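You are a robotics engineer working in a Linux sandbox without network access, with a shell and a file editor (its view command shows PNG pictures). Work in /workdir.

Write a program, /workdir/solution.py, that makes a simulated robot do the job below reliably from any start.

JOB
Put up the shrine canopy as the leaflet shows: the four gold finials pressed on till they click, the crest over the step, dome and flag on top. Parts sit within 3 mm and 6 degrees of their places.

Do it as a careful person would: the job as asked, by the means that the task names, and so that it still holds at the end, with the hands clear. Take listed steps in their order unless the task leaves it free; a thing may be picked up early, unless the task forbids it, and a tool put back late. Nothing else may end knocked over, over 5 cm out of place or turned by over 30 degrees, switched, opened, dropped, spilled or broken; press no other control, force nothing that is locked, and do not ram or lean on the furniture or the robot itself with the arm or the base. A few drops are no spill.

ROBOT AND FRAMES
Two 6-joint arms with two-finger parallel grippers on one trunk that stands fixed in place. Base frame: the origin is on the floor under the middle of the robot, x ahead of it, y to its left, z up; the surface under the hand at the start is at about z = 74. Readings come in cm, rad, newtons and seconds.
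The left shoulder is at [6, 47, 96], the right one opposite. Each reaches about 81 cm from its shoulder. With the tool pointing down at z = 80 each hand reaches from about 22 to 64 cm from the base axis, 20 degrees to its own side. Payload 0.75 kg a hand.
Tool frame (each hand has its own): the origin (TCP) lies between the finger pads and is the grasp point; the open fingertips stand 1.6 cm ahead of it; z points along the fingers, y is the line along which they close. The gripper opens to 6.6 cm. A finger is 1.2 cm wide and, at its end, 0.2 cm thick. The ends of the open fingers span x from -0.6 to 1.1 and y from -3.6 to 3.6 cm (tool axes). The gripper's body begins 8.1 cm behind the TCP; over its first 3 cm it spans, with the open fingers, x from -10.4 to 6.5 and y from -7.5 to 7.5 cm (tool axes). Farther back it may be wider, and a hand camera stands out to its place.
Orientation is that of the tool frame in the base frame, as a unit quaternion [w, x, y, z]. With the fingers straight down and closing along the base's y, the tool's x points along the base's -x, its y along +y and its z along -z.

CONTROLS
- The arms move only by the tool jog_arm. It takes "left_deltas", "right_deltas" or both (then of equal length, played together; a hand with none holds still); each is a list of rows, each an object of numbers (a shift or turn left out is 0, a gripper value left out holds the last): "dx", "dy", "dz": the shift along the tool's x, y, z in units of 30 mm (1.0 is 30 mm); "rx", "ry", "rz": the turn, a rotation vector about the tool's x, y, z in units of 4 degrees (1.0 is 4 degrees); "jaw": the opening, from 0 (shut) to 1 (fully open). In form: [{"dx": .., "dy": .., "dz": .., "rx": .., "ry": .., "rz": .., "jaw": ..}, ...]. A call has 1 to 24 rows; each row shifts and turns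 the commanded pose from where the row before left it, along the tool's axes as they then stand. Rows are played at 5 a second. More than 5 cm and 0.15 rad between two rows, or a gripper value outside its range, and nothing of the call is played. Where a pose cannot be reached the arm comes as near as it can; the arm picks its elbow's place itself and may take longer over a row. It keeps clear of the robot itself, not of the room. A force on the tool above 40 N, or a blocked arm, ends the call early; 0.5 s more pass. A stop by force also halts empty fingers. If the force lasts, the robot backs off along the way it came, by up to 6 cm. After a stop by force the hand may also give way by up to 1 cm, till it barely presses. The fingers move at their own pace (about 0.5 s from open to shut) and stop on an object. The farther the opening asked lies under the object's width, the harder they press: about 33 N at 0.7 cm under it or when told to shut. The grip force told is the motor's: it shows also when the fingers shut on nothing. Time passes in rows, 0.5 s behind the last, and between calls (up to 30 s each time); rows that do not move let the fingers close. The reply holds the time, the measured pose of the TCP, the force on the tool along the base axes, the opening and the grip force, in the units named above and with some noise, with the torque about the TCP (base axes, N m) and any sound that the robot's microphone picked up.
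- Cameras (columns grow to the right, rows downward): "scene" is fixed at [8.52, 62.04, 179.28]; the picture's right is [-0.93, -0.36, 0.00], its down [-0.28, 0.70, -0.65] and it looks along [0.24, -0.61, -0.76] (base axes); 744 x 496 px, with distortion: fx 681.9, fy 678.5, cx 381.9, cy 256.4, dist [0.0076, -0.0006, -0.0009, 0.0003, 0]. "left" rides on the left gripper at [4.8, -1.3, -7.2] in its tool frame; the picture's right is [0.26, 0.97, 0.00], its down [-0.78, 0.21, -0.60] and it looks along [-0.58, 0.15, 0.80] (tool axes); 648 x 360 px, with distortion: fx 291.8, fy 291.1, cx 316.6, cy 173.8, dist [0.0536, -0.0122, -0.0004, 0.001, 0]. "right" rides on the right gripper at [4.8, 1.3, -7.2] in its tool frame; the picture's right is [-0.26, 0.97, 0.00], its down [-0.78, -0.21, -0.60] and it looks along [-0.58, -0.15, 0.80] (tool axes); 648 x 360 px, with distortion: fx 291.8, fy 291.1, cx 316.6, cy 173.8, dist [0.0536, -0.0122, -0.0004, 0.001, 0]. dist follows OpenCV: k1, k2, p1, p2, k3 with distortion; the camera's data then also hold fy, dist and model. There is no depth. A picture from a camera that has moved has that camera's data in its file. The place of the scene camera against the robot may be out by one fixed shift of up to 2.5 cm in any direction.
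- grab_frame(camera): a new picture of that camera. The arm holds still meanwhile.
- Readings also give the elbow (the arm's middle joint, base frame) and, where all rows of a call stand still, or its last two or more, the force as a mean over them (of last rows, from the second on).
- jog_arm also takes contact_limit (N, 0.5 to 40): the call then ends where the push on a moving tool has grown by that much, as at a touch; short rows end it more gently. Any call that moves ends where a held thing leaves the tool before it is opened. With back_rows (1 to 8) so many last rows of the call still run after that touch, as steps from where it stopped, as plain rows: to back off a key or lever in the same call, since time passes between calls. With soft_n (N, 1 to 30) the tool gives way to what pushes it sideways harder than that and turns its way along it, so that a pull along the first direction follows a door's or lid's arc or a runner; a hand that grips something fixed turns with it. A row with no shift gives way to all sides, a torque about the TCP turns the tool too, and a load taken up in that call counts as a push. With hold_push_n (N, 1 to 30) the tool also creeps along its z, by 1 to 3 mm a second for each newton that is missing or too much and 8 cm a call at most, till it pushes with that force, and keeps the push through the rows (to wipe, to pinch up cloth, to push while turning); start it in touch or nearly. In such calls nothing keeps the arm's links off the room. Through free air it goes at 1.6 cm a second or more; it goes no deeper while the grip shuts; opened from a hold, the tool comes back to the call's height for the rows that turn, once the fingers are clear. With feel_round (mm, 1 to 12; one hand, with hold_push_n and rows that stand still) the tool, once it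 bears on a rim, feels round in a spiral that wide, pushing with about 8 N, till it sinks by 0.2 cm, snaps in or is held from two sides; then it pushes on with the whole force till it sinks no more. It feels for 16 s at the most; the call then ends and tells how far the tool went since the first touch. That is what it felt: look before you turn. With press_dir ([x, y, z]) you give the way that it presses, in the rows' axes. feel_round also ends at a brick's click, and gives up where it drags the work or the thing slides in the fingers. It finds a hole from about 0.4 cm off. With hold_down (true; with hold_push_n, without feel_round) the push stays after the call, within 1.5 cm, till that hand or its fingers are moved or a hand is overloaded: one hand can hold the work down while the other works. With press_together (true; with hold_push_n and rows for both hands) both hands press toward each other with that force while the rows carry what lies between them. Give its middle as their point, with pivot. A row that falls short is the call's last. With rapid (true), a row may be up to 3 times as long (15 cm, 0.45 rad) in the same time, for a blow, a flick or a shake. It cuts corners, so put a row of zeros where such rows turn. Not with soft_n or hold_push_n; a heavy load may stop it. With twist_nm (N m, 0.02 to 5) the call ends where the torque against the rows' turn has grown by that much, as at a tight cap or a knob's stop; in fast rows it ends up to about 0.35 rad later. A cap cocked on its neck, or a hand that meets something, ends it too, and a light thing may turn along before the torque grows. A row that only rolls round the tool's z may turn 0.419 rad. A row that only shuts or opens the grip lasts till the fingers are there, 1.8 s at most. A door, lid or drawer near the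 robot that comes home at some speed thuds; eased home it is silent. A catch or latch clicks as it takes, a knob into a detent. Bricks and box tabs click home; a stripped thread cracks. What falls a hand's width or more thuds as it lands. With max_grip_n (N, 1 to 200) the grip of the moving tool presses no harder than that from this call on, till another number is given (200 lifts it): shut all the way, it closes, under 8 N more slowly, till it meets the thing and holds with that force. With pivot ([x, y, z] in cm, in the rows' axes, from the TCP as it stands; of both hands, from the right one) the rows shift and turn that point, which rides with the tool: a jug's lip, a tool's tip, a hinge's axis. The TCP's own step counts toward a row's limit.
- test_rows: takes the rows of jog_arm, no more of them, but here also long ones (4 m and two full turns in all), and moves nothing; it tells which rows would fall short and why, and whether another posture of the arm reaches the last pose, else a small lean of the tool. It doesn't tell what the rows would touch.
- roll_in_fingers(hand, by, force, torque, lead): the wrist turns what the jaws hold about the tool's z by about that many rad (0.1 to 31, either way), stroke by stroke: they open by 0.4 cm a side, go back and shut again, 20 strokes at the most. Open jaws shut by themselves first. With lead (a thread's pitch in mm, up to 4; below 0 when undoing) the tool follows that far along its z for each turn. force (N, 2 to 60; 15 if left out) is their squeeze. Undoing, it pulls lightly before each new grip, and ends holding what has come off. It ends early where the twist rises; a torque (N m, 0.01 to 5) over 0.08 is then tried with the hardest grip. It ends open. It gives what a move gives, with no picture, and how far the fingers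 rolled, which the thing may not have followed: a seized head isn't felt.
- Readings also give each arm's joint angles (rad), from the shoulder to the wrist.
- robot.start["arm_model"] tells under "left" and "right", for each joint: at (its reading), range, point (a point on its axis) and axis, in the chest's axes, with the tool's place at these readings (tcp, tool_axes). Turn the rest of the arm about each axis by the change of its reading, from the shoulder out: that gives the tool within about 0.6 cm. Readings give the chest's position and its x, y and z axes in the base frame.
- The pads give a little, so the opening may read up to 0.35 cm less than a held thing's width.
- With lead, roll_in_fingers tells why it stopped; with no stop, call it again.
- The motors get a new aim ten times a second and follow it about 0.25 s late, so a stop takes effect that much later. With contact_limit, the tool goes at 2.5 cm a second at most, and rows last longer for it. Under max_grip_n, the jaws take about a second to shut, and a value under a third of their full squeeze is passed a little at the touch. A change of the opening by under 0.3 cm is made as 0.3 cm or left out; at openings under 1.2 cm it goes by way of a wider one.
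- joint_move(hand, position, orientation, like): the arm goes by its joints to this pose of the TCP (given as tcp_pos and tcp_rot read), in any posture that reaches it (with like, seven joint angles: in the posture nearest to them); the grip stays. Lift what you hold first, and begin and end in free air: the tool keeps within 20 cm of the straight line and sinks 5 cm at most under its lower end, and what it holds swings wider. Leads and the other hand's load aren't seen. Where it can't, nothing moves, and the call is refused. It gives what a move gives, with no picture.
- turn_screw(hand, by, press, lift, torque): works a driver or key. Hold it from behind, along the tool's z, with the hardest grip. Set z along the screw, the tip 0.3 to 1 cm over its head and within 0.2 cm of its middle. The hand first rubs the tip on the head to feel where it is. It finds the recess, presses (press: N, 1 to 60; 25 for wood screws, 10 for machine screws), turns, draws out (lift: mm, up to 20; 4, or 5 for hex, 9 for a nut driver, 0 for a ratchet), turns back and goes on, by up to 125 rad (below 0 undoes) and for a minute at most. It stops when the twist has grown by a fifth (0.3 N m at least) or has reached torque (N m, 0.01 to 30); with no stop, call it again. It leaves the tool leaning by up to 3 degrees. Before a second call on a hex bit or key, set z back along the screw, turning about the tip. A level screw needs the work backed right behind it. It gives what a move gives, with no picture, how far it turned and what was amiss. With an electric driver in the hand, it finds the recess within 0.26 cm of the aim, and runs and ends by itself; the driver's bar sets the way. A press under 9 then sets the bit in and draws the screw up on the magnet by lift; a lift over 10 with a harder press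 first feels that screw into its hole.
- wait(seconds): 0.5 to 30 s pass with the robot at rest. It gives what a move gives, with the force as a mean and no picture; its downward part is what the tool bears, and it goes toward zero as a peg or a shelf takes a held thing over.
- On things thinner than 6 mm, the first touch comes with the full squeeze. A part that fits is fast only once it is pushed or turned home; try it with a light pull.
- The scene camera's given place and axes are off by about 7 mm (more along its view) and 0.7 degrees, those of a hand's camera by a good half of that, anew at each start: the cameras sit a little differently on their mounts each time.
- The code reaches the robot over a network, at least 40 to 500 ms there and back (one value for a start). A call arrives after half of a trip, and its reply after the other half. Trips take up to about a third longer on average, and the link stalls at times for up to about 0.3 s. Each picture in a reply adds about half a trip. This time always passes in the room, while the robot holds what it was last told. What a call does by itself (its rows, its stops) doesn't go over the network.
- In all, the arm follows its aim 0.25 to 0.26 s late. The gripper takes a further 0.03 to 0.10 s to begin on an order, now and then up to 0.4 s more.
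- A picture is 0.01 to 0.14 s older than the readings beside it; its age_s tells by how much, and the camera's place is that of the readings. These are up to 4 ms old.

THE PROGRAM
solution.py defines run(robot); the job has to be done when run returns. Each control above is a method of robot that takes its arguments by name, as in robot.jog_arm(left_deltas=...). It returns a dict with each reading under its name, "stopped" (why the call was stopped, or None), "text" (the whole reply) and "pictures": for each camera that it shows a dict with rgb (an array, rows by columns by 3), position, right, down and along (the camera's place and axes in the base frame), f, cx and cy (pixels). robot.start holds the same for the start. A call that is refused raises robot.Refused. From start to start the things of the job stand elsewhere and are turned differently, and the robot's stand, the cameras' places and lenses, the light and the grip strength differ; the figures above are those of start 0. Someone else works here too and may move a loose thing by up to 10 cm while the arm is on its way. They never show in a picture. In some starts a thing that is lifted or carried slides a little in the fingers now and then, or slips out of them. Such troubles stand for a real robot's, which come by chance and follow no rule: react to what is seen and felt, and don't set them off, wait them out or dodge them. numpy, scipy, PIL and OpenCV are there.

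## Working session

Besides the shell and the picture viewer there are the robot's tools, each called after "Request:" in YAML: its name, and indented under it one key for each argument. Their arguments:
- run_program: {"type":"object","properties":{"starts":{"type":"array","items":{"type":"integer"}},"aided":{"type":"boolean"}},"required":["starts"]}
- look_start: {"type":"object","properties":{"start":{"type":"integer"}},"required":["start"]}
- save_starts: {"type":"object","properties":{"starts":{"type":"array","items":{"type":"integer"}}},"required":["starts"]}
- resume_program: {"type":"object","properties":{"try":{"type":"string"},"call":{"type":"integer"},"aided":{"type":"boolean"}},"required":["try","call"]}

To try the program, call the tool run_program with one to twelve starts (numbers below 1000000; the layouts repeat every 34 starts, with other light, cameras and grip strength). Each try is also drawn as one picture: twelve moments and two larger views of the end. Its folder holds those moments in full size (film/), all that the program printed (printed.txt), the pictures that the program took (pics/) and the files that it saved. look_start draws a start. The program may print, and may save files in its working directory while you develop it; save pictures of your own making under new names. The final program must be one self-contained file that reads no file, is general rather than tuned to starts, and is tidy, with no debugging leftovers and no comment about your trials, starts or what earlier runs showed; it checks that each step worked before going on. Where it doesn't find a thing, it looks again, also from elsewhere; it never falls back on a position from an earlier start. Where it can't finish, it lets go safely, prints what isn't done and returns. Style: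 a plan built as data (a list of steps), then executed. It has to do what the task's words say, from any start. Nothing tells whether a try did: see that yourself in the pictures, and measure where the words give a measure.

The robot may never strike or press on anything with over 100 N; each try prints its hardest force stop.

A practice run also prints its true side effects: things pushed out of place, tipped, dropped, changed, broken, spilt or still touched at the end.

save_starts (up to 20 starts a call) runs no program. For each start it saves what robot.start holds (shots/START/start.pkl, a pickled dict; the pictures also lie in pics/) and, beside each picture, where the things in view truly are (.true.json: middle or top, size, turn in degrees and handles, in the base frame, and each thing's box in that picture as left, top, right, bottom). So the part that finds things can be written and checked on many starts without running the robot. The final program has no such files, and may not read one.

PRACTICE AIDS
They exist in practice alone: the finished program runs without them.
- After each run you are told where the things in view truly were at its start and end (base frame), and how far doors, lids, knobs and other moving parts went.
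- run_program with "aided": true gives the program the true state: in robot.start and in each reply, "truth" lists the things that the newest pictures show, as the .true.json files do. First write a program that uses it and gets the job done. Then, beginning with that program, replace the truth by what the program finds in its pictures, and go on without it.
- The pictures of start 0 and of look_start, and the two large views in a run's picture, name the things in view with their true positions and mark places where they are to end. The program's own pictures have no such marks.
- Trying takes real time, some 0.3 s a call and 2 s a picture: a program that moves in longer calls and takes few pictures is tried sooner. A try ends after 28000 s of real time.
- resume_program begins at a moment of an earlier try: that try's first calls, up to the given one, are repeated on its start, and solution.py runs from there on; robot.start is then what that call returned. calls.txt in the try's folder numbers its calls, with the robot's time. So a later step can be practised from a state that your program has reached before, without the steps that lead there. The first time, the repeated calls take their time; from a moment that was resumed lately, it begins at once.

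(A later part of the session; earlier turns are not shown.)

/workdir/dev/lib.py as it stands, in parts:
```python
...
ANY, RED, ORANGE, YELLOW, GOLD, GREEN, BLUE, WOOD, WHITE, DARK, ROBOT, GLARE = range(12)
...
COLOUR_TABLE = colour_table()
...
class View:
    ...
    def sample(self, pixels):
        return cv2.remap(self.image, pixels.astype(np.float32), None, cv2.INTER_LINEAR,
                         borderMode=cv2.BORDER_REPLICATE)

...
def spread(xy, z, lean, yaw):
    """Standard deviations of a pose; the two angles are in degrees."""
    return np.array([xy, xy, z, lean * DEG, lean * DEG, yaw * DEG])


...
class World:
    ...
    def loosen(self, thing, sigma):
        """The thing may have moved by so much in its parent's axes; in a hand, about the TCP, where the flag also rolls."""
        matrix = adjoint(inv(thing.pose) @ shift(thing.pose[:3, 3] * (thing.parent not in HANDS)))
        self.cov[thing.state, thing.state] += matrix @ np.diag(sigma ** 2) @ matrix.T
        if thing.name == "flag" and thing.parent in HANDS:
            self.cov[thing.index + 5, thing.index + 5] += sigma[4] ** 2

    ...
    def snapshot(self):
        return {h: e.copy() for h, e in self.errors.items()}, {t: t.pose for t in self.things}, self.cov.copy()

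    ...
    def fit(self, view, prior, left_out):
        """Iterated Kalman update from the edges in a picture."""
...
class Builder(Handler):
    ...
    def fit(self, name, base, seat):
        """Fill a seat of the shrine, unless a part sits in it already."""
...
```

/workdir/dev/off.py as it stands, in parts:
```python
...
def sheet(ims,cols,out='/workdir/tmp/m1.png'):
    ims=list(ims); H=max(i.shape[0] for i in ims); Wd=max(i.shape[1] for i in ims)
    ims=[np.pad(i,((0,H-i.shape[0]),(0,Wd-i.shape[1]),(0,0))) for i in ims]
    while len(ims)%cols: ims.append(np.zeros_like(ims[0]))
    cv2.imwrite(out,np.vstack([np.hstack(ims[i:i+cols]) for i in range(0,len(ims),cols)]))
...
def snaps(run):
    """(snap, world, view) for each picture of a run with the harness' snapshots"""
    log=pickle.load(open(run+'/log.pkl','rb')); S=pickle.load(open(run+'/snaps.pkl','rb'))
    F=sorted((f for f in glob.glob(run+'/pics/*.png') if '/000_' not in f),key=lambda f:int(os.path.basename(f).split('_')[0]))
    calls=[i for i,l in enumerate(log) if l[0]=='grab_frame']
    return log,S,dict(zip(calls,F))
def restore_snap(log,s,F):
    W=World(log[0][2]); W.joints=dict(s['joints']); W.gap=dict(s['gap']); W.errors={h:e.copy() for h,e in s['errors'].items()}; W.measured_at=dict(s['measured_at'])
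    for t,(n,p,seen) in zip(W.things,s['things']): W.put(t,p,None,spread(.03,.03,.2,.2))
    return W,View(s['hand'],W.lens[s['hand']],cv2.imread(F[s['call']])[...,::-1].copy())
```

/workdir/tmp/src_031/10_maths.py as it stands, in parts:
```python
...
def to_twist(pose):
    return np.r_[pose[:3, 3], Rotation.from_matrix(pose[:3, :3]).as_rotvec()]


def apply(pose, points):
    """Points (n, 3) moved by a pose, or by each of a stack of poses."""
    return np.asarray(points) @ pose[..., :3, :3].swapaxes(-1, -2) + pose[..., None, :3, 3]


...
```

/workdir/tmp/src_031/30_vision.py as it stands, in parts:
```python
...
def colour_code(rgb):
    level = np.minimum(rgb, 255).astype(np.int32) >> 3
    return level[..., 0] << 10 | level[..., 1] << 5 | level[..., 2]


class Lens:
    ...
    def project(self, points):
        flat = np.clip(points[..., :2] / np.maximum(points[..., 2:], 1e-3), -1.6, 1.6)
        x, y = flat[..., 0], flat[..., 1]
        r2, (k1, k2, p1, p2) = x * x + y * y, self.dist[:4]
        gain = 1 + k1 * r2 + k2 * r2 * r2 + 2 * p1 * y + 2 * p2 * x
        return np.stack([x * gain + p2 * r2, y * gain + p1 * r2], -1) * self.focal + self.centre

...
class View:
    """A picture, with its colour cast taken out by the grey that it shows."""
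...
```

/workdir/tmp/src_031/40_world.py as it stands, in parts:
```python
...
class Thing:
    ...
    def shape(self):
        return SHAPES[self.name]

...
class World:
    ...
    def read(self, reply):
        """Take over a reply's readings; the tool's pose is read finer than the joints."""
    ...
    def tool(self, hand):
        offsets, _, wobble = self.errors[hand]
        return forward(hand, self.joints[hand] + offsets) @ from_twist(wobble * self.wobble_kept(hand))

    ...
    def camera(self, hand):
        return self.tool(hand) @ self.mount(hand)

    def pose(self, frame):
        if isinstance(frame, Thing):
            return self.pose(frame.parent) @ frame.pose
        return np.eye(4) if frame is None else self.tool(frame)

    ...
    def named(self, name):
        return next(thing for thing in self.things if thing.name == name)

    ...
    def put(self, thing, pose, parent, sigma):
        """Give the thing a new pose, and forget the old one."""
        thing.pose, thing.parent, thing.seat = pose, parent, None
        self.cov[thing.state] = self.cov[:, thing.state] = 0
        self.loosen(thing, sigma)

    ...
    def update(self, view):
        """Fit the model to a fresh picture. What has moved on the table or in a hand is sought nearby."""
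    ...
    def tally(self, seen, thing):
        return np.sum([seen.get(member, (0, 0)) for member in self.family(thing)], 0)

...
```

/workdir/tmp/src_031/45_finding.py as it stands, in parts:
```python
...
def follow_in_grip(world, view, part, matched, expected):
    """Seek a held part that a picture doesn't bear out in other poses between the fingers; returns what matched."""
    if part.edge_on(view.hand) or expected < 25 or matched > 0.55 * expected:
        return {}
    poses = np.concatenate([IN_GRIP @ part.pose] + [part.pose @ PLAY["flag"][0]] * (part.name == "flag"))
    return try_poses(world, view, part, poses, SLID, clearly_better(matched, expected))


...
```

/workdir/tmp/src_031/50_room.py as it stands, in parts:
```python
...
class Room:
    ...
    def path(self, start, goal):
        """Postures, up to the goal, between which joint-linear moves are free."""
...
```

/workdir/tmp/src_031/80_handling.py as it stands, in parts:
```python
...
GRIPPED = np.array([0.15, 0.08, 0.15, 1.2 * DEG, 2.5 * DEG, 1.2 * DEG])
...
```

View /workdir/tmp/m1.png

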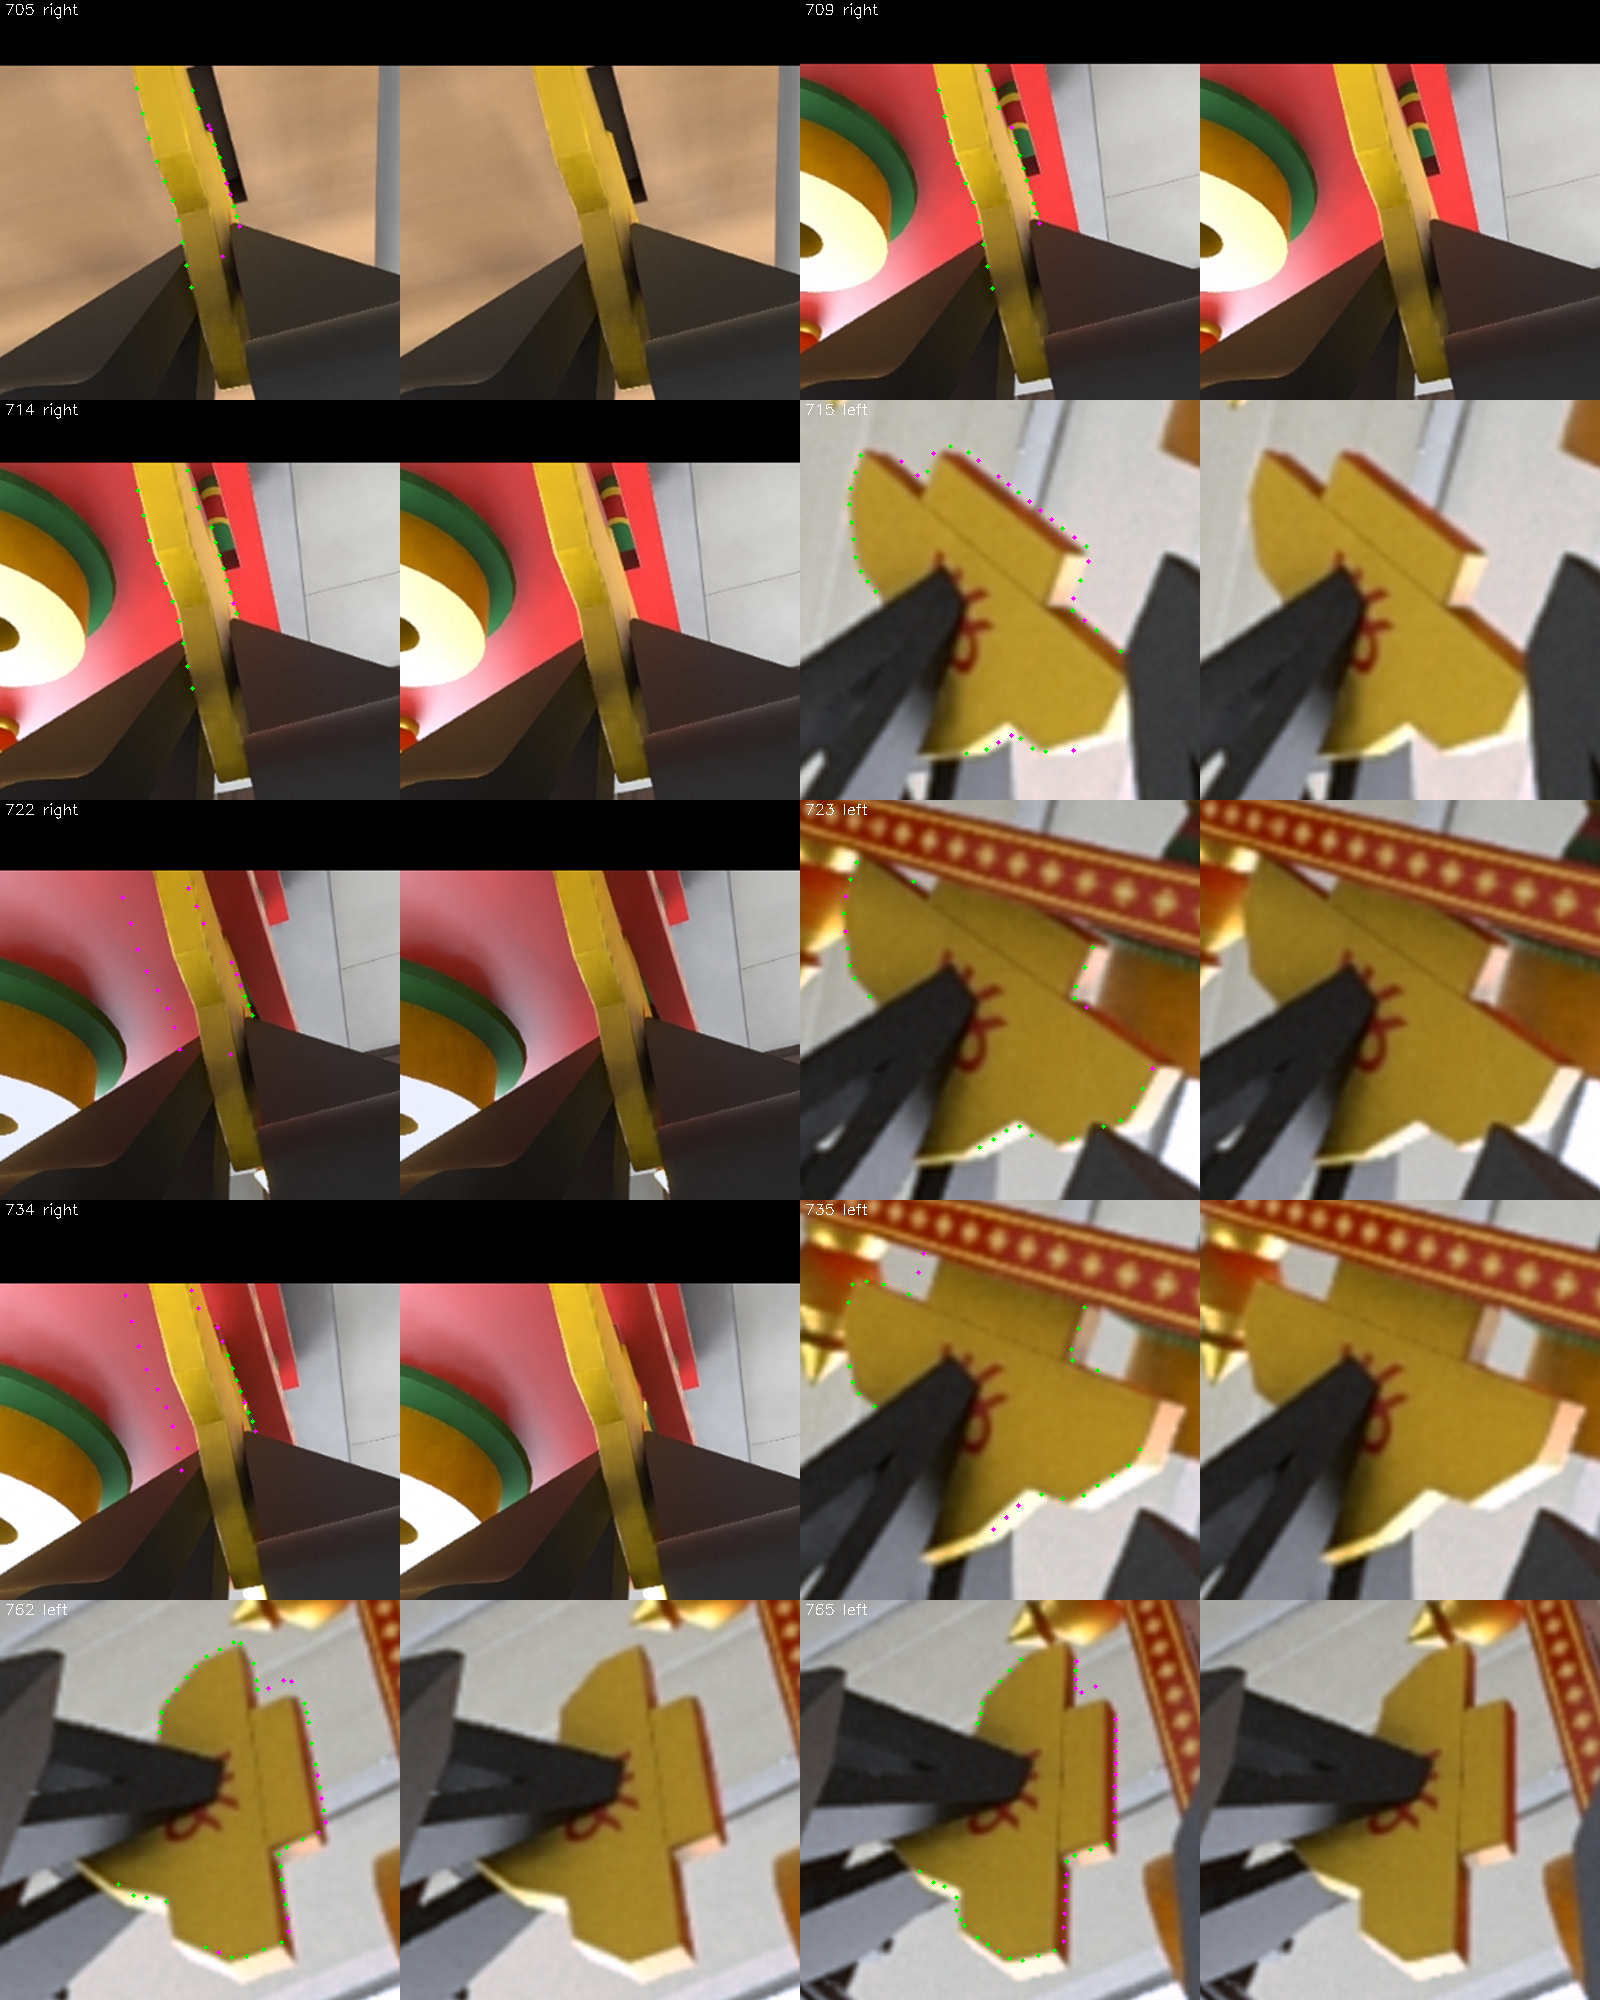

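```bash
cd /workdir && cat src/30_vision.py; grep -n "crest" src/20_shapes.py
```

```text
# ---------------------------------------------------------------- pictures

def colour_table():
    """For each RGB value (32 levels a channel), how well it fits each colour class."""
    levels = (np.indices((32, 32, 32)).reshape(3, -1).T * 8 + 4).astype(np.float32) / 255
    hue, sat, val = cv2.cvtColor(levels[None], cv2.COLOR_RGB2HSV)[0].T

    def above(value, edge, soft):
        return np.clip((value - edge) / soft + 0.5, 0, 1)

    def hues(low, high, soft=6):
        off = np.abs((hue - (low + high) / 2 + 180) % 360 - 180)
        return above(-off, (low - high) / 2, soft)

    table = np.ones((GLARE + 1, len(hue)), np.float32)
    table[RED] = hues(-22, 13) * above(sat, 0.16, 0.1) * above(val, 0.33, 0.15)
    table[ORANGE] = hues(12, 43) * (0.6 * above(sat, 0.17, 0.1) + 0.4 * above(sat, 0.62, 0.12)) * above(val, 0.4, 0.15)
    table[ORANGE] = np.maximum(table[ORANGE], 0.6 * hues(12, 66) * above(sat, 0.08, 0.06) * above(val, 0.93, 0.06))
    table[YELLOW] = hues(33, 68) * above(sat, 0.3, 0.15) * above(val, 0.25, 0.1)
    table[GOLD] = hues(-5, 68) * above(sat, 0.4, 0.2) * above(val, 0.1, 0.08) * (0.6 + 0.4 * hues(8, 68))
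    table[GREEN] = hues(80, 170, 15) * above(sat, 0.14, 0.1) * above(val, 0.1, 0.06)
    table[BLUE] = hues(200, 255, 15) * above(sat, 0.25, 0.15) * above(val, 0.14, 0.08)
    table[WOOD] = hues(13, 38) * above(sat, 0.2, 0.1) * above(-sat, -0.66, 0.1) * above(val, 0.2, 0.1)
    table[WHITE] = above(-sat, -0.24, 0.12) * above(val, 0.36, 0.1)
    table[DARK] = above(-val, -0.62, 0.2)
    table[ROBOT] = above(-val, -0.33, 0.1) * above(-sat * val, -0.09, 0.05)
    table[GLARE] = above(val, 0.86, 0.1) * above(-sat, -0.45, 0.2)
    return table


COLOUR_TABLE = colour_table()


def colour_code(rgb):
    level = np.minimum(rgb, 255).astype(np.int32) >> 3
    return level[..., 0] << 10 | level[..., 1] << 5 | level[..., 2]


class Lens:
    """Projection of a hand camera, and its given place in the tool frame."""

    def __init__(self, picture, tool):
        self.focal = np.array([picture["f"], picture.get("fy", picture["f"])])
        self.centre = np.array([picture["cx"], picture["cy"]])
        self.dist = np.array(picture.get("dist", np.zeros(5)), float)
        self.size = np.array(picture["rgb"].shape[1::-1])
        self.mount = inv(tool) @ camera_pose(picture)

    def project(self, points):
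        flat = np.clip(points[..., :2] / np.maximum(points[..., 2:], 1e-3), -1.6, 1.6)
        x, y = flat[..., 0], flat[..., 1]
        r2, (k1, k2, p1, p2) = x * x + y * y, self.dist[:4]
        gain = 1 + k1 * r2 + k2 * r2 * r2 + 2 * p1 * y + 2 * p2 * x
        return np.stack([x * gain + p2 * r2, y * gain + p1 * r2], -1) * self.focal + self.centre

    def rays(self, pixels):
        """Directions, scaled to a depth of 1."""
        rays = np.c_[(pixels - self.centre) / self.focal, np.ones(len(pixels))]
        for _ in range(4):
            rays[:, :2] += (pixels - self.project(rays)) / self.focal
        return rays

    def inside(self, pixels, border=4):
        return ((pixels > border) & (pixels < self.size - 1 - border)).all(-1)


def camera_pose(picture):
    left, _, right = np.linalg.svd(np.array([picture["right"], picture["down"], picture["along"]], float).T)
    pose = shift(picture["position"])
    pose[:3, :3] = left @ right
    return pose


class View:
    """A picture, with its colour cast taken out by the grey that it shows."""

    def __init__(self, hand, lens, rgb):
        self.hand, self.lens = hand, lens
        some = rgb[::4, ::4].reshape(-1, 3).astype(np.float32)
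        top, low = some.max(1), some.min(1)
        grey = some[(top - low < 0.24 * top) & (low > 80) & (top < 235)]
        gain = np.ones(3, np.float32)
        if len(grey) > 300:
            gain = np.median(grey.mean(1, keepdims=True) / grey, axis=0)
        image = rgb.astype(np.float32)
        self.image = image * (gain + np.maximum(0, 1 - gain) * np.clip((image - 225) / 30, 0, 1))
        half = cv2.resize(self.image, None, fx=0.5, fy=0.5, interpolation=cv2.INTER_AREA)
        self.colours = COLOUR_TABLE.T[colour_code(half)]
        self.colours[..., WHITE] *= half.max(2) / 255
        self.colours[..., DARK] = 1 - half.max(2) / 255
        self.colours[..., ROBOT] = 0
        self.blurred = cache(lambda blur: cv2.GaussianBlur(self.colours, (0, 0), blur / 2))

    def sample(self, pixels):
        return cv2.remap(self.image, pixels.astype(np.float32), None, cv2.INTER_LINEAR,
                         borderMode=cv2.BORDER_REPLICATE)

    def search(self, pixels, normals, sides, moves, count):
        """Seek the draw of unit normals, each moving the edge points, that suits their colours best."""
        _, sizes, ways = np.linalg.svd(moves.reshape(2 * len(moves), -1), full_matrices=False)
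        sizes, ways = sizes[:8] / np.sqrt(len(moves)) + 1e-6, ways[:8]
        moves, best, reach = moves @ ways.T, np.zeros(len(ways)), sizes[0]
        while True:
            blur = 7.0 if reach > 16 else 3.5 if reach > 5 else 1.8
            draws = best + np.vstack([0 * best, RNG.normal(size=(count, len(best))) * np.minimum(1, reach / sizes)])
            places, score = pixels + np.tensordot(draws, moves, (1, 2)), 0
            for sign in (-1, 1):
                cells = np.clip(places + sign * blur * normals, 0, self.lens.size - 1).astype(np.int32) // 2
                at = (cells[..., 1] * self.colours.shape[1] + cells[..., 0]) * len(COLOUR_TABLE)
                score += sign * (self.blurred(blur).take(at + sides[:, 1]) - self.blurred(blur).take(at + sides[:, 0])).mean(1)
            pick = (score - 0.003 * (draws ** 2).sum(1)).argmax()
            best, reach = draws[pick], reach / 2
            if reach < 1.5:
                return best @ ways, score[pick]

    def find_edges(self, pixels, normals, sides, reach):
        """Offsets along the normals to edges between the expected colours; NaN if none."""
        steps = np.arange(-2 * int(reach.max() + 4), 2 * int(reach.max() + 4) + 1) / 2
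        line = pixels[:, None] + steps[:, None] * normals[:, None]
        along = normals[:, None, ::-1] * (0.8, -0.8)
        profile = (self.sample(line - along) + self.sample(line) + self.sample(line + along)) / 3
        codes, offsets = colour_code(profile), steps[4:-4]
        contrast = norm(profile[:, 6:-2] - profile[:, 2:-6], axis=2)
        fit = np.ones(contrast.shape, np.float32)
        for colour, here, there in ((sides[:, :1], codes[:, :-8], codes[:, 8:]),
                                    (sides[:, 1:], codes[:, 8:], codes[:, :-8])):
            fit *= np.maximum(COLOUR_TABLE[np.where(colour == ROBOT, ANY, colour), here],
                              0.35 * COLOUR_TABLE[GLARE, here] * (colour != DARK))
            fit *= 1 - np.isin(colour, (RED, YELLOW, GREEN, BLUE)) * 0.8 * COLOUR_TABLE[colour, there]
            fit *= 1 - np.isin(colour, (ANY, WHITE)) * COLOUR_TABLE[ROBOT, here]
        nearness = np.exp(-0.5 * (offsets / reach[:, None]) ** 2) * (np.abs(offsets) <= reach[:, None])
        best, rows = (contrast * fit * nearness).argmax(1), np.arange(len(pixels))
        window = profile[rows[:, None], best[:, None] + np.arange(9)]
        step = window[:, -1] - window[:, 0]
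        share = ((window - window[:, :1]) * step[:, None]).sum(2) / ((step * step).sum(1, keepdims=True) + 1e-6)
        fine = 1.75 - 0.5 * share[:, 1:-1].sum(1)
        good = (contrast[rows, best] > 10) & (fit[rows, best] > 0.15) & (np.abs(fine) < 1.0)
        return np.where(good, offsets[best] + fine, np.nan)


class Scene:
    """Placed shapes, pooled for ray casts from the origin or, as hulls, for distance tests."""

    def __init__(self, placed, hulls=False):
        planes, balls = [], []
        for shape, pose in placed:
            own = shape.hulls if hulls else shape.planes
            normals = own[..., :3] @ pose[:3, :3].T
            planes.append(np.dstack([normals, own[..., 3] + normals @ pose[:3, 3]]))
            balls.append(np.c_[apply(pose, shape.balls[:, :3]), shape.balls[:, 3]])
        self.planes, self.balls = np.vstack(planes).astype(np.float32), np.vstack(balls).astype(np.float32)
        self.colours = np.concatenate([shape.colours for shape, _ in placed])
        self.solid = np.concatenate([shape.solid for shape, _ in placed])
        self.owners = np.concatenate([np.full(len(shape.colours), k) for k, (shape, _) in enumerate(placed)])

    def cast(self, rays):
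        """For each ray: its multiple at the first hit, the colour there and whose it is."""
        rays = rays.astype(np.float32)
        gap = (self.balls[:, :3] ** 2).sum(1) - self.balls[:, 3] ** 2
        ray, piece = np.nonzero(unit(rays) @ self.balls[:, :3].T >= np.where(gap > 0, np.sqrt(np.abs(gap)), -1e3))
        planes = self.planes[piece]
        slope = np.einsum("pfk,pk->pf", planes[..., :3], rays[ray]) + 1e-12
        cross = planes[..., 3] / slope
        enter, leave = np.where(slope < 0, cross, -np.inf).max(1), np.where(slope > 0, cross, np.inf).min(1)
        hits = np.nonzero((enter < leave) & (enter > 0))[0]
        hits = hits[np.argsort(-enter[hits])]
        depth, colour, owner = np.full(len(rays), np.inf), np.zeros(len(rays), int), np.full(len(rays), -1)
        depth[ray[hits]], colour[ray[hits]] = enter[hits], self.colours[piece[hits]]
        owner[ray[hits]] = self.owners[piece[hits]]
        return depth, colour, owner

    def room(self, balls, limit=3.0):
        """Least distance from each set of balls (..., n, 4) to the shapes, up to a limit."""
        flat = balls.reshape(-1, 4).astype(np.float32)
        out = np.full(len(flat), limit, np.float32)
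        low, high = flat[:, :3].min(0), flat[:, :3].max(0)
        apart = norm(self.balls[:, :3] - np.clip(self.balls[:, :3], low, high), axis=1)
        for owner in np.unique(self.owners[self.solid & (apart < self.balls[:, 3] + flat[:, 3].max() + limit)]):
            mine = np.nonzero(self.solid & (self.owners == owner))[0]
            middle = self.balls[mine, :3].mean(0)
            extent = (norm(self.balls[mine, :3] - middle, axis=1) + self.balls[mine, 3]).max()
            near = np.nonzero(norm(flat[:, :3] - middle, axis=1) < extent + flat[:, 3] + limit)[0]
            some = flat[near]
            for k in mine:
                close = np.nonzero(((some[:, :3] - self.balls[k, :3]) ** 2).sum(1)
                                   < (some[:, 3] + self.balls[k, 3] + limit) ** 2)[0]
                beyond = self.planes[k, :, :3] @ some[close, :3].T - self.planes[k, :, 3:]
                out[near[close]] = np.minimum(out[near[close]], beyond.max(0, initial=-np.inf) - some[close, 3])
        return out.reshape(balls.shape[:-1]).min(-1)


@dataclass
class Edges:
    """Edge points that a picture should show, in the frames of their things."""
    owners: np.ndarray
    points: np.ndarray
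    tangents: np.ndarray
    sides: np.ndarray

    def drawn(self, lens, placed):
        """Their pixels, their normals there, and how a twist of its thing moves each."""
        poses = np.array([pose for _, pose in placed])[self.owners]
        rot = poses[:, :3, :3]
        points = np.einsum("nij,nj->ni", rot, self.points) + poses[:, :3, 3]
        normals = edge_normals(lens, points, np.einsum("nij,nj->ni", rot, self.tangents))
        pixels = lens.project(points)
        slope = np.stack([lens.project(points + 0.01 * rot[:, :, k]) - pixels for k in range(3)], 2) / 0.01
        return pixels, normals, np.dstack([slope, np.cross(self.points[:, None], slope)])


def edge_normals(lens, points, tangents):
    along = unit(lens.project(points + 0.01 * tangents) - lens.project(points))
    return along[:, ::-1] * (1, -1)


def visible_edges(lens, placed, tracked):
    """Edges of the first `tracked` shapes, which are placed in the camera's frame."""
    found = []
    for k, (shape, pose) in enumerate(placed[:tracked]):
        planes = shape.planes.reshape(-1, 4)
        front = (planes[:, :3] @ inv(pose)[:3, 3] > planes[:, 3])[shape.faces]
        keep = np.where(shape.smooth, front[:, 0] != front[:, 1], front.any(1))
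        points, tangents = shape.points[keep], shape.tangents[keep]
        found.append(np.c_[np.full(len(points), k), points, tangents, apply(pose, points), tangents @ pose[:3, :3].T])
    found = np.vstack(found)
    found = found[(found[:, 9] > 2) & lens.inside(lens.project(found[:, 7:10]))]
    scene = Scene(placed)
    found = found[(1 - scene.cast(found[:, 7:10])[0]) * found[:, 9] < 0.06]
    cells = (lens.project(found[:, 7:10]) // 3).astype(int) @ (1, 1000)
    found = found[np.unique(cells, return_index=True)[1]]
    normals = edge_normals(lens, found[:, 7:10], found[:, 10:13]) / lens.focal
    rays = (found[:, 7:10] / found[:, 9:10])[:, None] + np.c_[normals, np.zeros(len(found))][:, None] * np.array(
        [-2.4, -0.6, 0.6, 2.4])[:, None]
    depth, colour, owner = (a.reshape(-1, 4) for a in scene.cast(rays.reshape(-1, 3)))
    own = owner == found[:, :1]
    keep = (colour[:, 0] == colour[:, 1]) & (colour[:, 2] == colour[:, 3]) & (own[:, 0] == own[:, 1]) & (own[:, 2] == own[:, 3])
    keep &= (colour[:, 1] != colour[:, 2]) & (own & (colour != ANY)).any(1)
    keep &= ~(~own & (depth < found[:, 9:10] - 1.0)).any(1)
    return Edges(found[keep, 0].astype(int), found[keep, 1:4], found[keep, 4:7], colour[keep, 1:3])


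139:    "crest": plate(mirrored([(4.2, 0), (4.2, 1.0), (3.2, 2.0), (2.2, 2.1)]), YELLOW)
160:TURNED, PLATES = ("pillar", "finial", "dome"), ("screen", "railing", "crest")
166:    "roof tray": [("roof", 0, 5), ("crest", 6.6, -9.5)],
```

```bash
cd /workdir && cat dev/off.py; cat tmp/s1.py; ls runs/031_start2 runs/031_start2/pics | head -30; du -sh runs
```

```text
"""offline helpers (not part of the solution)"""
import sys,pickle,glob,os,time; sys.path.insert(0,'/workdir/dev')
from lib import *
np.set_printoptions(precision=2,suppress=True,linewidth=200)
def add_truth(W,truth,sig=1.):
    t={}
    for x in truth: t.setdefault(x['name'],x)
    P=lambda x,dy,z:shift(x['centre'][0],x['centre'][1],z)@turn(2,x['yaw']*DEG)@shift(0,dy,0)
    s=spread(.3*sig,.03,.1,1.*sig); put=lambda n,p,s=s:W.put(W.named(n),p,None,s)
    put('plinth',P(t['canopy plinth'],.9,74)); put('parts tray',P(t['back screen'],-11,74)); put('roof tray',P(t['canopy roof'],-5,74))
    d=t.get('dome')
    if d and d['tilt']<5: put('dome',P(d,0,d['foot_top_z'][0]+1.2))
    d=t.get('saffron flag')
    if d and d['tilt']>80: put('flag',P(d,0,d['centre'][2]+.08)@turn(0,d['tilt']*DEG)@shift(-1.35,0,-2.05),spread(.4,.1,5,5))
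def pics(run):
    log=pickle.load(open(run+'/log.pkl','rb')); F=sorted((f for f in glob.glob(run+'/pics/*.png') if '/000_' not in f),key=lambda f:int(os.path.basename(f).split('_')[0])); last=log[0][2]; i=0
    for n,k,rep,*c in log:
        if 'left_tcp_pos' in rep: last=rep
        if n=='grab_frame': yield os.path.basename(F[i])[:-4],k['camera'],last,rep['pictures'][k['camera']]; i+=1
def view_of(W,h,rep,pic):
    W.read(rep); W.joints[h]=W.refine(h,W.joints[h],camera_pose(pic)@inv(W.lens[h].mount))
    return View(h,W.lens[h],pic['rgb'])
def overlay(W,v,sc=2,robot=False,things=None,title=''):
    things=W.things if things is None else things
    placed=W.in_camera(v.hand,things); im=cv2.resize(np.clip(v.image,0,255).astype(np.uint8)[...,::-1],None,fx=sc,fy=sc,interpolation=cv2.INTER_CUBIC)
    px=lambda p:tuple(np.round(((p+.5)*sc-.5)*16).astype(int))
    if things:
        e=visible_edges(v.lens,placed,len(things))
        if len(e.owners):
            poses=np.array([p for _,p in placed]); rot=poses[e.owners,:3,:3]
            P=np.einsum('nij,nj->ni',rot,e.points)+poses[e.owners,:3,3]; n=edge_normals(v.lens,P,np.einsum('nij,nj->ni',rot,e.tangents)); u=v.lens.project(P)
            o=v.find_edges(u,n,e.sides,np.full(len(u),2.5))
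            for a,b in zip(u,o): cv2.circle(im,px(a),int(8*sc),(255,0,255) if not np.isfinite(b) else (255,255,0) if abs(b)<.6 else (255,0,0),-1,cv2.LINE_AA,4)
    if robot:
        for s,p in placed[len(things):]:
            for q in s.pieces:
                P=apply(p,np.vstack([q.lower,q.upper])); k=len(q.lower)
                for i,j in [(i,(i+1)%k) for i in range(k)]+[(k+i,k+(i+1)%k) for i in range(k)]+[(i,k+i) for i in range(k)]:
                    L=P[i]+np.linspace(0,1,12)[:,None]*(P[j]-P[i]); L=L[L[:,2]>.8]
                    if len(L)>1: cv2.polylines(im,[((v.lens.project(L)+.5)*sc).astype(np.int32)],False,(0,255,0),1)
    im=im[::-1,::-1].copy(); cv2.putText(im,title,(5,18),0,.6,(255,0,255),2); return im
def sheet(ims,cols,out='/workdir/tmp/m1.png'):
    ims=list(ims); H=max(i.shape[0] for i in ims); Wd=max(i.shape[1] for i in ims)
    ims=[np.pad(i,((0,H-i.shape[0]),(0,Wd-i.shape[1]),(0,0))) for i in ims]
    while len(ims)%cols: ims.append(np.zeros_like(ims[0]))
    cv2.imwrite(out,np.vstack([np.hstack(ims[i:i+cols]) for i in range(0,len(ims),cols)]))
def cal18(W):
    W.errors['left'][0]=np.radians([-.2,.5,-.5,-.4,2.2,-2.9]); W.errors['right'][0]=np.radians([.4,.6,-1.1,-1.3,1.5,2.2])
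    W.errors['left'][1]=np.r_[-.36,.3,.45,np.radians([-.28,-.05,.17])]; W.errors['right'][1]=np.r_[-.02,-.2,-.44,np.radians([-.22,-.31,-.12])]
    for k in(0,18): W.cov[k:k+12,k:k+12]*=.05
def errs(W): return ' | '.join('%s %s %s'%(np.degrees(e[0]).round(1),e[1,:3].round(2),np.degrees(e[1,3:]).round(1)) for e in W.errors.values())
def snaps(run):
    """(snap, world, view) for each picture of a run with the harness' snapshots"""
    log=pickle.load(open(run+'/log.pkl','rb')); S=pickle.load(open(run+'/snaps.pkl','rb'))
    F=sorted((f for f in glob.glob(run+'/pics/*.png') if '/000_' not in f),key=lambda f:int(os.path.basename(f).split('_')[0]))
    calls=[i for i,l in enumerate(log) if l[0]=='grab_frame']
    return log,S,dict(zip(calls,F))
def restore_snap(log,s,F):
    W=World(log[0][2]); W.joints=dict(s['joints']); W.gap=dict(s['gap']); W.errors={h:e.copy() for h,e in s['errors'].items()}; W.measured_at=dict(s['measured_at'])
    for t,(n,p,seen) in zip(W.things,s['things']): W.put(t,p,None,spread(.03,.03,.2,.2))
    return W,View(s['hand'],W.lens[s['hand']],cv2.imread(F[s['call']])[...,::-1].copy())
import re,glob,collections,numpy as np,sys
D=collections.defaultdict(list)
for f in sorted(glob.glob('runs/029_*/log.txt')+glob.glob('runs/030_*/log.txt')):
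    step=''
    for l in open(f):
        m=re.search(r'== (.*?) t ',l)
        if m: step=m.group(1).split()[-1]
        if ' tip ' in l or ' seated ' in l:
            r=[tuple(map(int,x)) for x in re.findall(r'(\d+)/(\d+)',l)]
            if len(r)<2: continue
            kind='tip' if ' tip ' in l else 'seated'
            D[step,kind,'own'].append(r[0]+(f[5:-8],l.split()[0])); D[step,kind,'other'].append(r[1]+(f[5:-8],l.split()[0]))
            if kind=='tip': D[step,'base','own'].append(r[2]+(f[5:-8],l.split()[0])); D[step,'base','other'].append(r[3]+(f[5:-8],l.split()[0]))
for k in sorted(D):
    a=np.array([x[:2] for x in D[k]],float); ok=a[:,1]>=20; r=a[ok,0]/a[ok,1]
    if k[0] in('way','reach','back','home') or not ok.any(): continue
    print('%-22s n %4d few %3d'%(' '.join(k),len(a),(~ok).sum()),'q',np.quantile(r,[.01,.05,.25,.5]).round(2),'<.3: %d <.45: %d'%((r<.3).sum(),(r<.45).sum()),collections.Counter(x[2] for x in D[k] if x[1]>=20 and x[0]<.3*x[1]).most_common(4))
runs/031_start2:
calls.txt
film
film.png
log.pkl
log.txt
pics
printed.txt
snaps.pkl
solution.py
state_0.pkl
state_1.pkl
state_10.pkl
state_11.pkl
state_12.pkl
state_13.pkl
state_14.pkl
state_15.pkl
state_16.pkl
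state_17.pkl
state_18.pkl
state_19.pkl
state_2.pkl
state_20.pkl
state_21.pkl
state_22.pkl
state_23.pkl
state_24.pkl
state_25.pkl
state_26.pkl
6.3G	runs
```

```bash
cd /workdir && df -h . | tail -1; cat dev/spy.py; cat > tmp/g1.py <<'E'
import sys; sys.path.insert(0,'/workdir/dev')
from off import *
run='/workdir/runs/031_start2'
log,S,F=snaps(run)
for k in (715,723,735,762):
    s=min(S,key=lambda s:abs(s['call']-k)); W,v=restore_snap(log,s,F); t=W.named('crest')
    P=apply(inv(W.camera(v.hand))@W.pose(t),t.shape.corners); px=v.lens.project(P).astype(int); lo=px.min(0)-4; hi=px.max(0)+4
    im=v.image[lo[1]:hi[1],lo[0]:hi[0]].reshape(-1,3); b=im[im.max(1)>240]
    print(k,len(b),np.quantile(b,[.1,.3,.5,.7,.9],axis=0).round().tolist(), 'grey',np.median(im[(np.ptp(im,axis=1)<25)&(im.max(1)>120)&(im.max(1)<240)],axis=0))
E
python3 tmp/g1.py
```

```text
/dev/vda        252G  8.0G   74G  10% /


# ---- development harness (never part of the final program)
import pickle, time, os, traceback, sys
np.set_printoptions(precision=2, suppress=True, linewidth=200)
LOGF=[None]; SPY=[None]; STEPS=set()
def log(*a):
    if LOGF[0]: print('%4d'%(len(SPY[0].log)-1),*a,file=LOGF[0],flush=True)
class Spy:
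    def __init__(s, robot):
        s.r = robot; s.start = robot.start; s.Refused = robot.Refused; s.log = [('start', {}, robot.start)]; s.last = robot.start; s.snaps=[]; s.truth=robot.start.get('truth')
    def __getattr__(s, name):
        def call(**k):
            try: rep = getattr(s.r, name)(**k)
            except s.Refused as e:
                s.log.append((name, k, {'refused': str(e)})); log('REFUSED', name, e); raise
            slim = dict(rep); slim['pictures'] = {c: {a: b for a, b in p.items() if a != 'rgb'} for c, p in rep.get('pictures', {}).items()}
            s.log.append((name, k, slim)); s.truth=rep.get('truth')
            if 'clock' in rep:
                s.last = rep
                if tail(rep): log('TEXT', name, tail(rep)[:260])
            return rep
        return call
def tail(rep): return ' | '.join(l for l in rep['text'].split('\n') if not l.startswith(('left_', 'right_', 'chest', 'clock')) and 'joints allow' not in l and not l.startswith('stops so far') and ' mean' not in l[:40])
def seen(R,t): return ' '.join('%d/%d'%tuple(R.world.tally(s,t)) for s in R.sights)
def true_finial(R,part):
    p=R.world.pose(part)[:3,3]; T=SPY[0] and SPY[0].truth
    return [(t['centre'],t['tilt']) for t in T or [] if part.name in t['name'] and norm(np.array(t['centre'][:2])-p[:2])<3]
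def true_near(goal):
    T=SPY[0] and SPY[0].truth
    return [(t['centre'],t['tilt']) for t in T or [] if 'finial' in t['name'] and norm(np.array(t['centre'][:2])-goal[:2,3])<4]
def log_step(R,at):
    if at not in STEPS and SPY[0]:
        STEPS.add(at); W=R.world
        log('==',PLAN[at][0],'t',SPY[0].last.get('clock'),'cpu %.0f'%time.process_time())
        if at==1: log([(n,W.named(n).pose[:3,3],round(np.degrees(heading(W.named(n).pose[:,0])))) for n in KIT])
        if LOGF[0]: dump(R,'state_%d.pkl'%at)
def log_trouble(R):
    tb=traceback.extract_tb(sys.exc_info()[2]); log('!! TROUBLE',sys.exc_info()[1],'|',' '.join(f.name for f in tb[1:]))
    if LOGF[0]: dump(R,'trouble_%d.pkl'%(len(SPY[0].log)-1))
def dump(R,path):
    W=R.world; ix=lambda p:W.things.index(p) if isinstance(p,Thing) else p
    pickle.dump(dict(joints=W.joints,gap=W.gap,errors=W.errors,measured_at=W.measured_at,cov=W.cov.astype(np.float32),things=[(t.pose,ix(t.parent),t.seat) for t in W.things],
        rig={k:v for k,v in R.__dict__.items() if k in('aim','backdrop','visited','width','drawn','surveyed','tray_home','setbacks')}),open(path,'wb'))
def undump(R,path):
    d=pickle.load(open(path,'rb')); W=R.world
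    for k in('joints','gap','errors','measured_at'): setattr(W,k,d[k])
    W.cov=d['cov'].astype(float)
    seats=[a[2] for _,_,a in PLAN if len(a)==3]
    for t,(p,par,seat) in zip(W.things,d['things']): t.pose,t.parent,t.seat=p,W.things[par] if isinstance(par,int) else par,None if seat is None else min(seats,key=lambda s:norm(s-seat))
    R.__dict__.update(d['rig'])
_update=World.update
def _recorded(W,view):
    out=_update(W,view); r=SPY[0]
    if r: r.snaps.append(dict(call=len(r.log)-1,hand=view.hand,joints=dict(W.joints),gap=dict(W.gap),errors={h:e.copy() for h,e in W.errors.items()},measured_at=dict(W.measured_at),things=[(t.name,W.pose(t),out.get(t,(0,0))) for t in W.things]))
    return out
World.update=_recorded
_run=run
def run(robot):
    r=SPY[0]=Spy(robot); LOGF[0]=open('log.txt','w')
    try: _run(r)
    except Exception: traceback.print_exc(); log(traceback.format_exc())
    finally:
        log('END t',r.last.get('clock'),'cpu %.0f'%time.process_time()); pickle.dump(r.log,open('log.pkl','wb')); pickle.dump(r.snaps,open('snaps.pkl','wb'))
715 163 [[243.0, 217.0, 168.0], [255.0, 230.0, 189.0], [255.0, 238.0, 204.0], [255.0, 252.0, 223.0], [255.0, 256.0, 240.0]] grey [200.91 200.73 198.49]
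723 205 [[246.0, 206.0, 161.0], [255.0, 229.0, 187.0], [255.0, 239.0, 211.0], [255.0, 246.0, 225.0], [255.0, 250.0, 241.0]] grey [179.26 177.64 170.52]
735 295 [[248.0, 201.0, 145.0], [255.0, 222.0, 169.0], [255.0, 243.0, 206.0], [255.0, 254.0, 230.0], [255.0, 256.0, 254.0]] grey [198.37 196.76 191.66]
762 175 [[248.0, 213.0, 172.0], [255.0, 236.0, 198.0], [255.0, 240.0, 210.0], [255.0, 245.0, 220.0], [255.0, 254.0, 247.0]] grey [184.84 182.45 176.2 ]
```

```bash
cd /workdir && cat > tmp/g2.py <<'E'
import sys; sys.path.insert(0,'/workdir/dev')
from off import *
import lib
old=lib.COLOUR_TABLE.copy()
levels = (np.indices((32, 32, 32)).reshape(3, -1).T * 8 + 4).astype(np.float32) / 255
hue, sat, val = cv2.cvtColor(levels[None], cv2.COLOR_RGB2HSV)[0].T
def above(value, edge, soft): return np.clip((value - edge) / soft + 0.5, 0, 1)
def hues(low, high, soft=6):
    off = np.abs((hue - (low + high) / 2 + 180) % 360 - 180); return above(-off, (low - high) / 2, soft)
tabs={'old':old}
for w in (0.6,1.0):
    t=old.copy(); t[YELLOW]=np.maximum(t[YELLOW],w*hues(22,68)*above(sat,0.06,0.05)*above(val,0.95,0.05)); tabs['w%.1f'%w]=t
import collections,random
R=collections.defaultdict(list)
for run in sorted(glob.glob('/workdir/runs/031_*'))[int(sys.argv[1])::2]:
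    log,S,F=snaps(run); random.seed(1)
    for name in ('crest','dome','finial'):
        cand=[(s,i) for s in S for i,(n,p,seen) in enumerate(s['things']) if n==name and seen[1]>=25]
        for s,i in random.sample(cand,min(len(cand),14 if name=='crest' else 7)):
            res=[]
            for k,t in tabs.items():
                lib.COLOUR_TABLE[:]=t
                W,v=restore_snap(log,s,F); th=W.things[i]; W.cov[:36,:36]*=1e-4; W.loosen(th,spread(.1,.1,1,1)); p0=th.pose
                seen=W.fit(v,W.snapshot(),[x for x in W.things if x is not th]); res.append(seen.get(th,(0,1))+(norm((th.pose-p0)[:3,3]),))
            R[name].append(res)
            r=np.array(res); q=r[:,0]/r[:,1]
            if np.ptp(q)>.2: print(run[-10:],s['call'],name,r[:,:2].astype(int).tolist(),r[:,2].round(2))
for n,r in R.items():
    r=np.array(r); q=r[...,0]/r[...,1]; print(n,len(r),'mean',q.mean(0),'q10',np.quantile(q,.1,axis=0),'shift',r[...,2].mean(0))
E
export OMP_NUM_THREADS=1; (python3 tmp/g2.py 0 > tmp/o0.txt 2>&1 &) ; python3 tmp/g2.py 1 > tmp/o1.txt 2>&1; sleep 8; cat tmp/o0.txt tmp/o1.txt
```

```text
031_start2 952 crest [[15, 34], [44, 56], [29, 31]] [0.03 0.21 0.09]
031_start2 890 crest [[12, 34], [26, 34], [13, 34]] [0.36 0.18 0.17]
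crest 84 mean [0.89 0.9  0.89] q10 [0.71 0.76 0.67] shift [0.06 0.05 0.05]
dome 42 mean [0.84 0.85 0.86] q10 [0.73 0.75 0.77] shift [0.04 0.04 0.04]
finial 42 mean [0.86 0.86 0.88] q10 [0.74 0.75 0.77] shift [0.05 0.05 0.05]
031_start3 452 finial [[21, 30], [23, 30], [27, 30]] [0.03 0.03 0.02]
crest 84 mean [0.85 0.85 0.85] q10 [0.66 0.66 0.66] shift [0.04 0.04 0.04]
dome 42 mean [0.82 0.82 0.85] q10 [0.67 0.66 0.71] shift [0.05 0.05 0.04]
finial 42 mean [0.86 0.86 0.87] q10 [0.74 0.76 0.76] shift [0.05 0.05 0.05]
```

```bash
cd /workdir && cat > tmp/g3.py <<'E'
exec(open('/workdir/tmp/g2.py').read().split('import collections')[0])
run='/workdir/runs/031_start2'; log,S,F=snaps(run)
s0=next(s for s in S if s['call']==714); W0,_=restore_snap(log,s0,F); grip=inv(W0.tool('right'))@W0.named('crest').pose
for call in (715,718,723,735,762,765):
  s=next(s for s in S if s['call']==call)
  for k,t in tabs.items():
    lib.COLOUR_TABLE[:]=t
    W,v=restore_snap(log,s,F); c=W.named('crest'); W.cov[:36,:36]*=1e-3; W.put(c,grip,'right',GRIPPED)
    seen=W.update(v); a=W.tally(seen,c); p=to_twist(c.pose@inv(grip))
    again=follow_in_grip(W,v,c,*a)
    print(call,k,a,p*(1,1,1,57,57,57),'follow',W.tally(again,c),to_twist(c.pose@inv(grip))*(1,1,1,57,57,57))
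E
python3 tmp/g3.py
```

```text
715 old [24 41] [ 0.08 -0.05 -0.02 -1.03  1.28 -1.06] follow [0 0] [ 0.08 -0.05 -0.02 -1.03  1.28 -1.06]
715 w0.6 [29 44] [ 0.1  -0.03 -0.02 -0.87  1.19 -1.43] follow [0 0] [ 0.1  -0.03 -0.02 -0.87  1.19 -1.43]
715 w1.0 [27 45] [-0.   -0.03  0.02 -0.48  0.98 -0.61] follow [0 0] [-0.   -0.03  0.02 -0.48  0.98 -0.61]
718 old [17 41] [ 0.27  0.01 -0.13 -1.99 -0.93 -2.23] follow [0 0] [ 0.27  0.01 -0.13 -1.99 -0.93 -2.23]
718 w0.6 [18 43] [ 0.22 -0.04 -0.07 -0.4   0.78 -1.41] follow [0 0] [ 0.22 -0.04 -0.07 -0.4   0.78 -1.41]
718 w1.0 [16 44] [ 0.11 -0.03 -0.03  0.13  0.43 -0.42] follow [0 0] [ 0.11 -0.03 -0.03  0.13  0.43 -0.42]
723 old [17 23] [ 0.24  0.01 -0.01 -1.02 -0.06 -2.15] follow [0 0] [ 0.24  0.01 -0.01 -1.02 -0.06 -2.15]
723 w0.6 [17 22] [ 0.24  0.    0.   -0.74  0.21 -1.97] follow [0 0] [ 0.24  0.    0.   -0.74  0.21 -1.97]
723 w1.0 [14 21] [-0.01 -0.02  0.07 -0.23  0.58  0.11] follow [0 0] [-0.01 -0.02  0.07 -0.23  0.58  0.11]
735 old [27 35] [ 0.28  0.06 -0.04  0.21  2.22 -2.41] follow [0 0] [ 0.28  0.06 -0.04  0.21  2.22 -2.41]
735 w0.6 [27 34] [ 0.27  0.06 -0.03 -0.21  2.01 -2.38] follow [0 0] [ 0.27  0.06 -0.03 -0.21  2.01 -2.38]
735 w1.0 [27 32] [ 0.01 -0.02  0.05  0.27  2.05  0.55] follow [0 0] [ 0.01 -0.02  0.05  0.27  2.05  0.55]
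762 old [34 51] [ 0.21 -0.02 -0.06 -0.98  2.31 -2.07] follow [0 0] [ 0.21 -0.02 -0.06 -0.98  2.31 -2.07]
762 w0.6 [32 47] [ 0.23 -0.02 -0.05 -0.58  1.96 -2.11] follow [0 0] [ 0.23 -0.02 -0.05 -0.58  1.96 -2.11]
762 w1.0 [30 49] [-0.   -0.05  0.    0.13  1.68  0.24] follow [0 0] [-0.   -0.05  0.    0.13  1.68  0.24]
765 old [27 47] [ 0.24 -0.04 -0.22 -1.84  1.15 -2.51] follow [0 0] [ 0.24 -0.04 -0.22 -1.84  1.15 -2.51]
765 w0.6 [33 50] [ 0.2  -0.05 -0.36 -1.72  3.45 -2.12] follow [0 0] [ 0.2  -0.05 -0.36 -1.72  3.45 -2.12]
765 w1.0 [29 47] [ 0.14 -0.02 -0.27 -2.27  2.81 -2.55] follow [0 0] [ 0.14 -0.02 -0.27 -2.27  2.81 -2.55]
```

```bash
cd /workdir && cat > tmp/g4.py <<'E'
exec(open('/workdir/tmp/g2.py').read().split('import collections')[0])
cream=hues(22,68)*above(sat,0.06,0.05)*above(val,0.95,0.05)*(1-old[YELLOW])
ims=[];out=[]
for run in sorted(glob.glob('/workdir/runs/03[01]_*')+glob.glob('/workdir/runs/029_*')):
    F=sorted((f for f in glob.glob(run+'/pics/*.png') if '/000_' not in f),key=lambda f:int(os.path.basename(f).split('_')[0]))[:60:2]
    sh=[]
    for f in F:
        v=View('left',None,cv2.imread(f)[...,::-1].copy()); c=cream[colour_code(v.image)]; sh.append(((c>.5).mean(),f))
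    out.append(max(sh)); print(run[-11:],'%.3f %.3f'%(np.mean([s[0] for s in sh]),max(sh)[0]),end=' | ')
for s,f in sorted(out)[::-1][:4]:
    im=cv2.imread(f); v=View('left',None,im[...,::-1].copy()); c=cream[colour_code(v.image)]>.5; m=im.copy(); m[c]=(255,0,255); ims+= [im,m]
sheet(ims,2)
E
python3 tmp/g4.py
```

```text
029_start11 0.018 0.055 | 029_start12 0.009 0.055 | 029_start13 0.005 0.024 | 029_start14 0.015 0.056 | /029_start2 0.006 0.026 | /029_start5 0.015 0.102 | /029_start8 0.029 0.120 | /029_start9 0.018 0.101 | 030_start12 0.004 0.036 | 030_start15 0.014 0.056 | 030_start16 0.005 0.050 | 030_start17 0.020 0.093 | 030_start19 0.015 0.087 | /030_start2 0.005 0.015 | 030_start20 0.031 0.106 | 030_start23 0.014 0.062 | 030_start24 0.012 0.071 | 030_start31 0.003 0.013 | 030_start32 0.017 0.078 | /030_start8 0.022 0.107 | /031_start1 0.002 0.022 | 031_start12 0.004 0.021 | /031_start2 0.006 0.024 | 031_start23 0.011 0.052 | 031_start25 0.020 0.122 | 031_start28 0.010 0.049 | 031_start29 0.008 0.059 | /031_start3 0.008 0.079 | 031_start32 0.018 0.105 | 031_start33 0.017 0.079 | /031_start5 0.013 0.076 | /031_start8 0.026 0.090 | 
```

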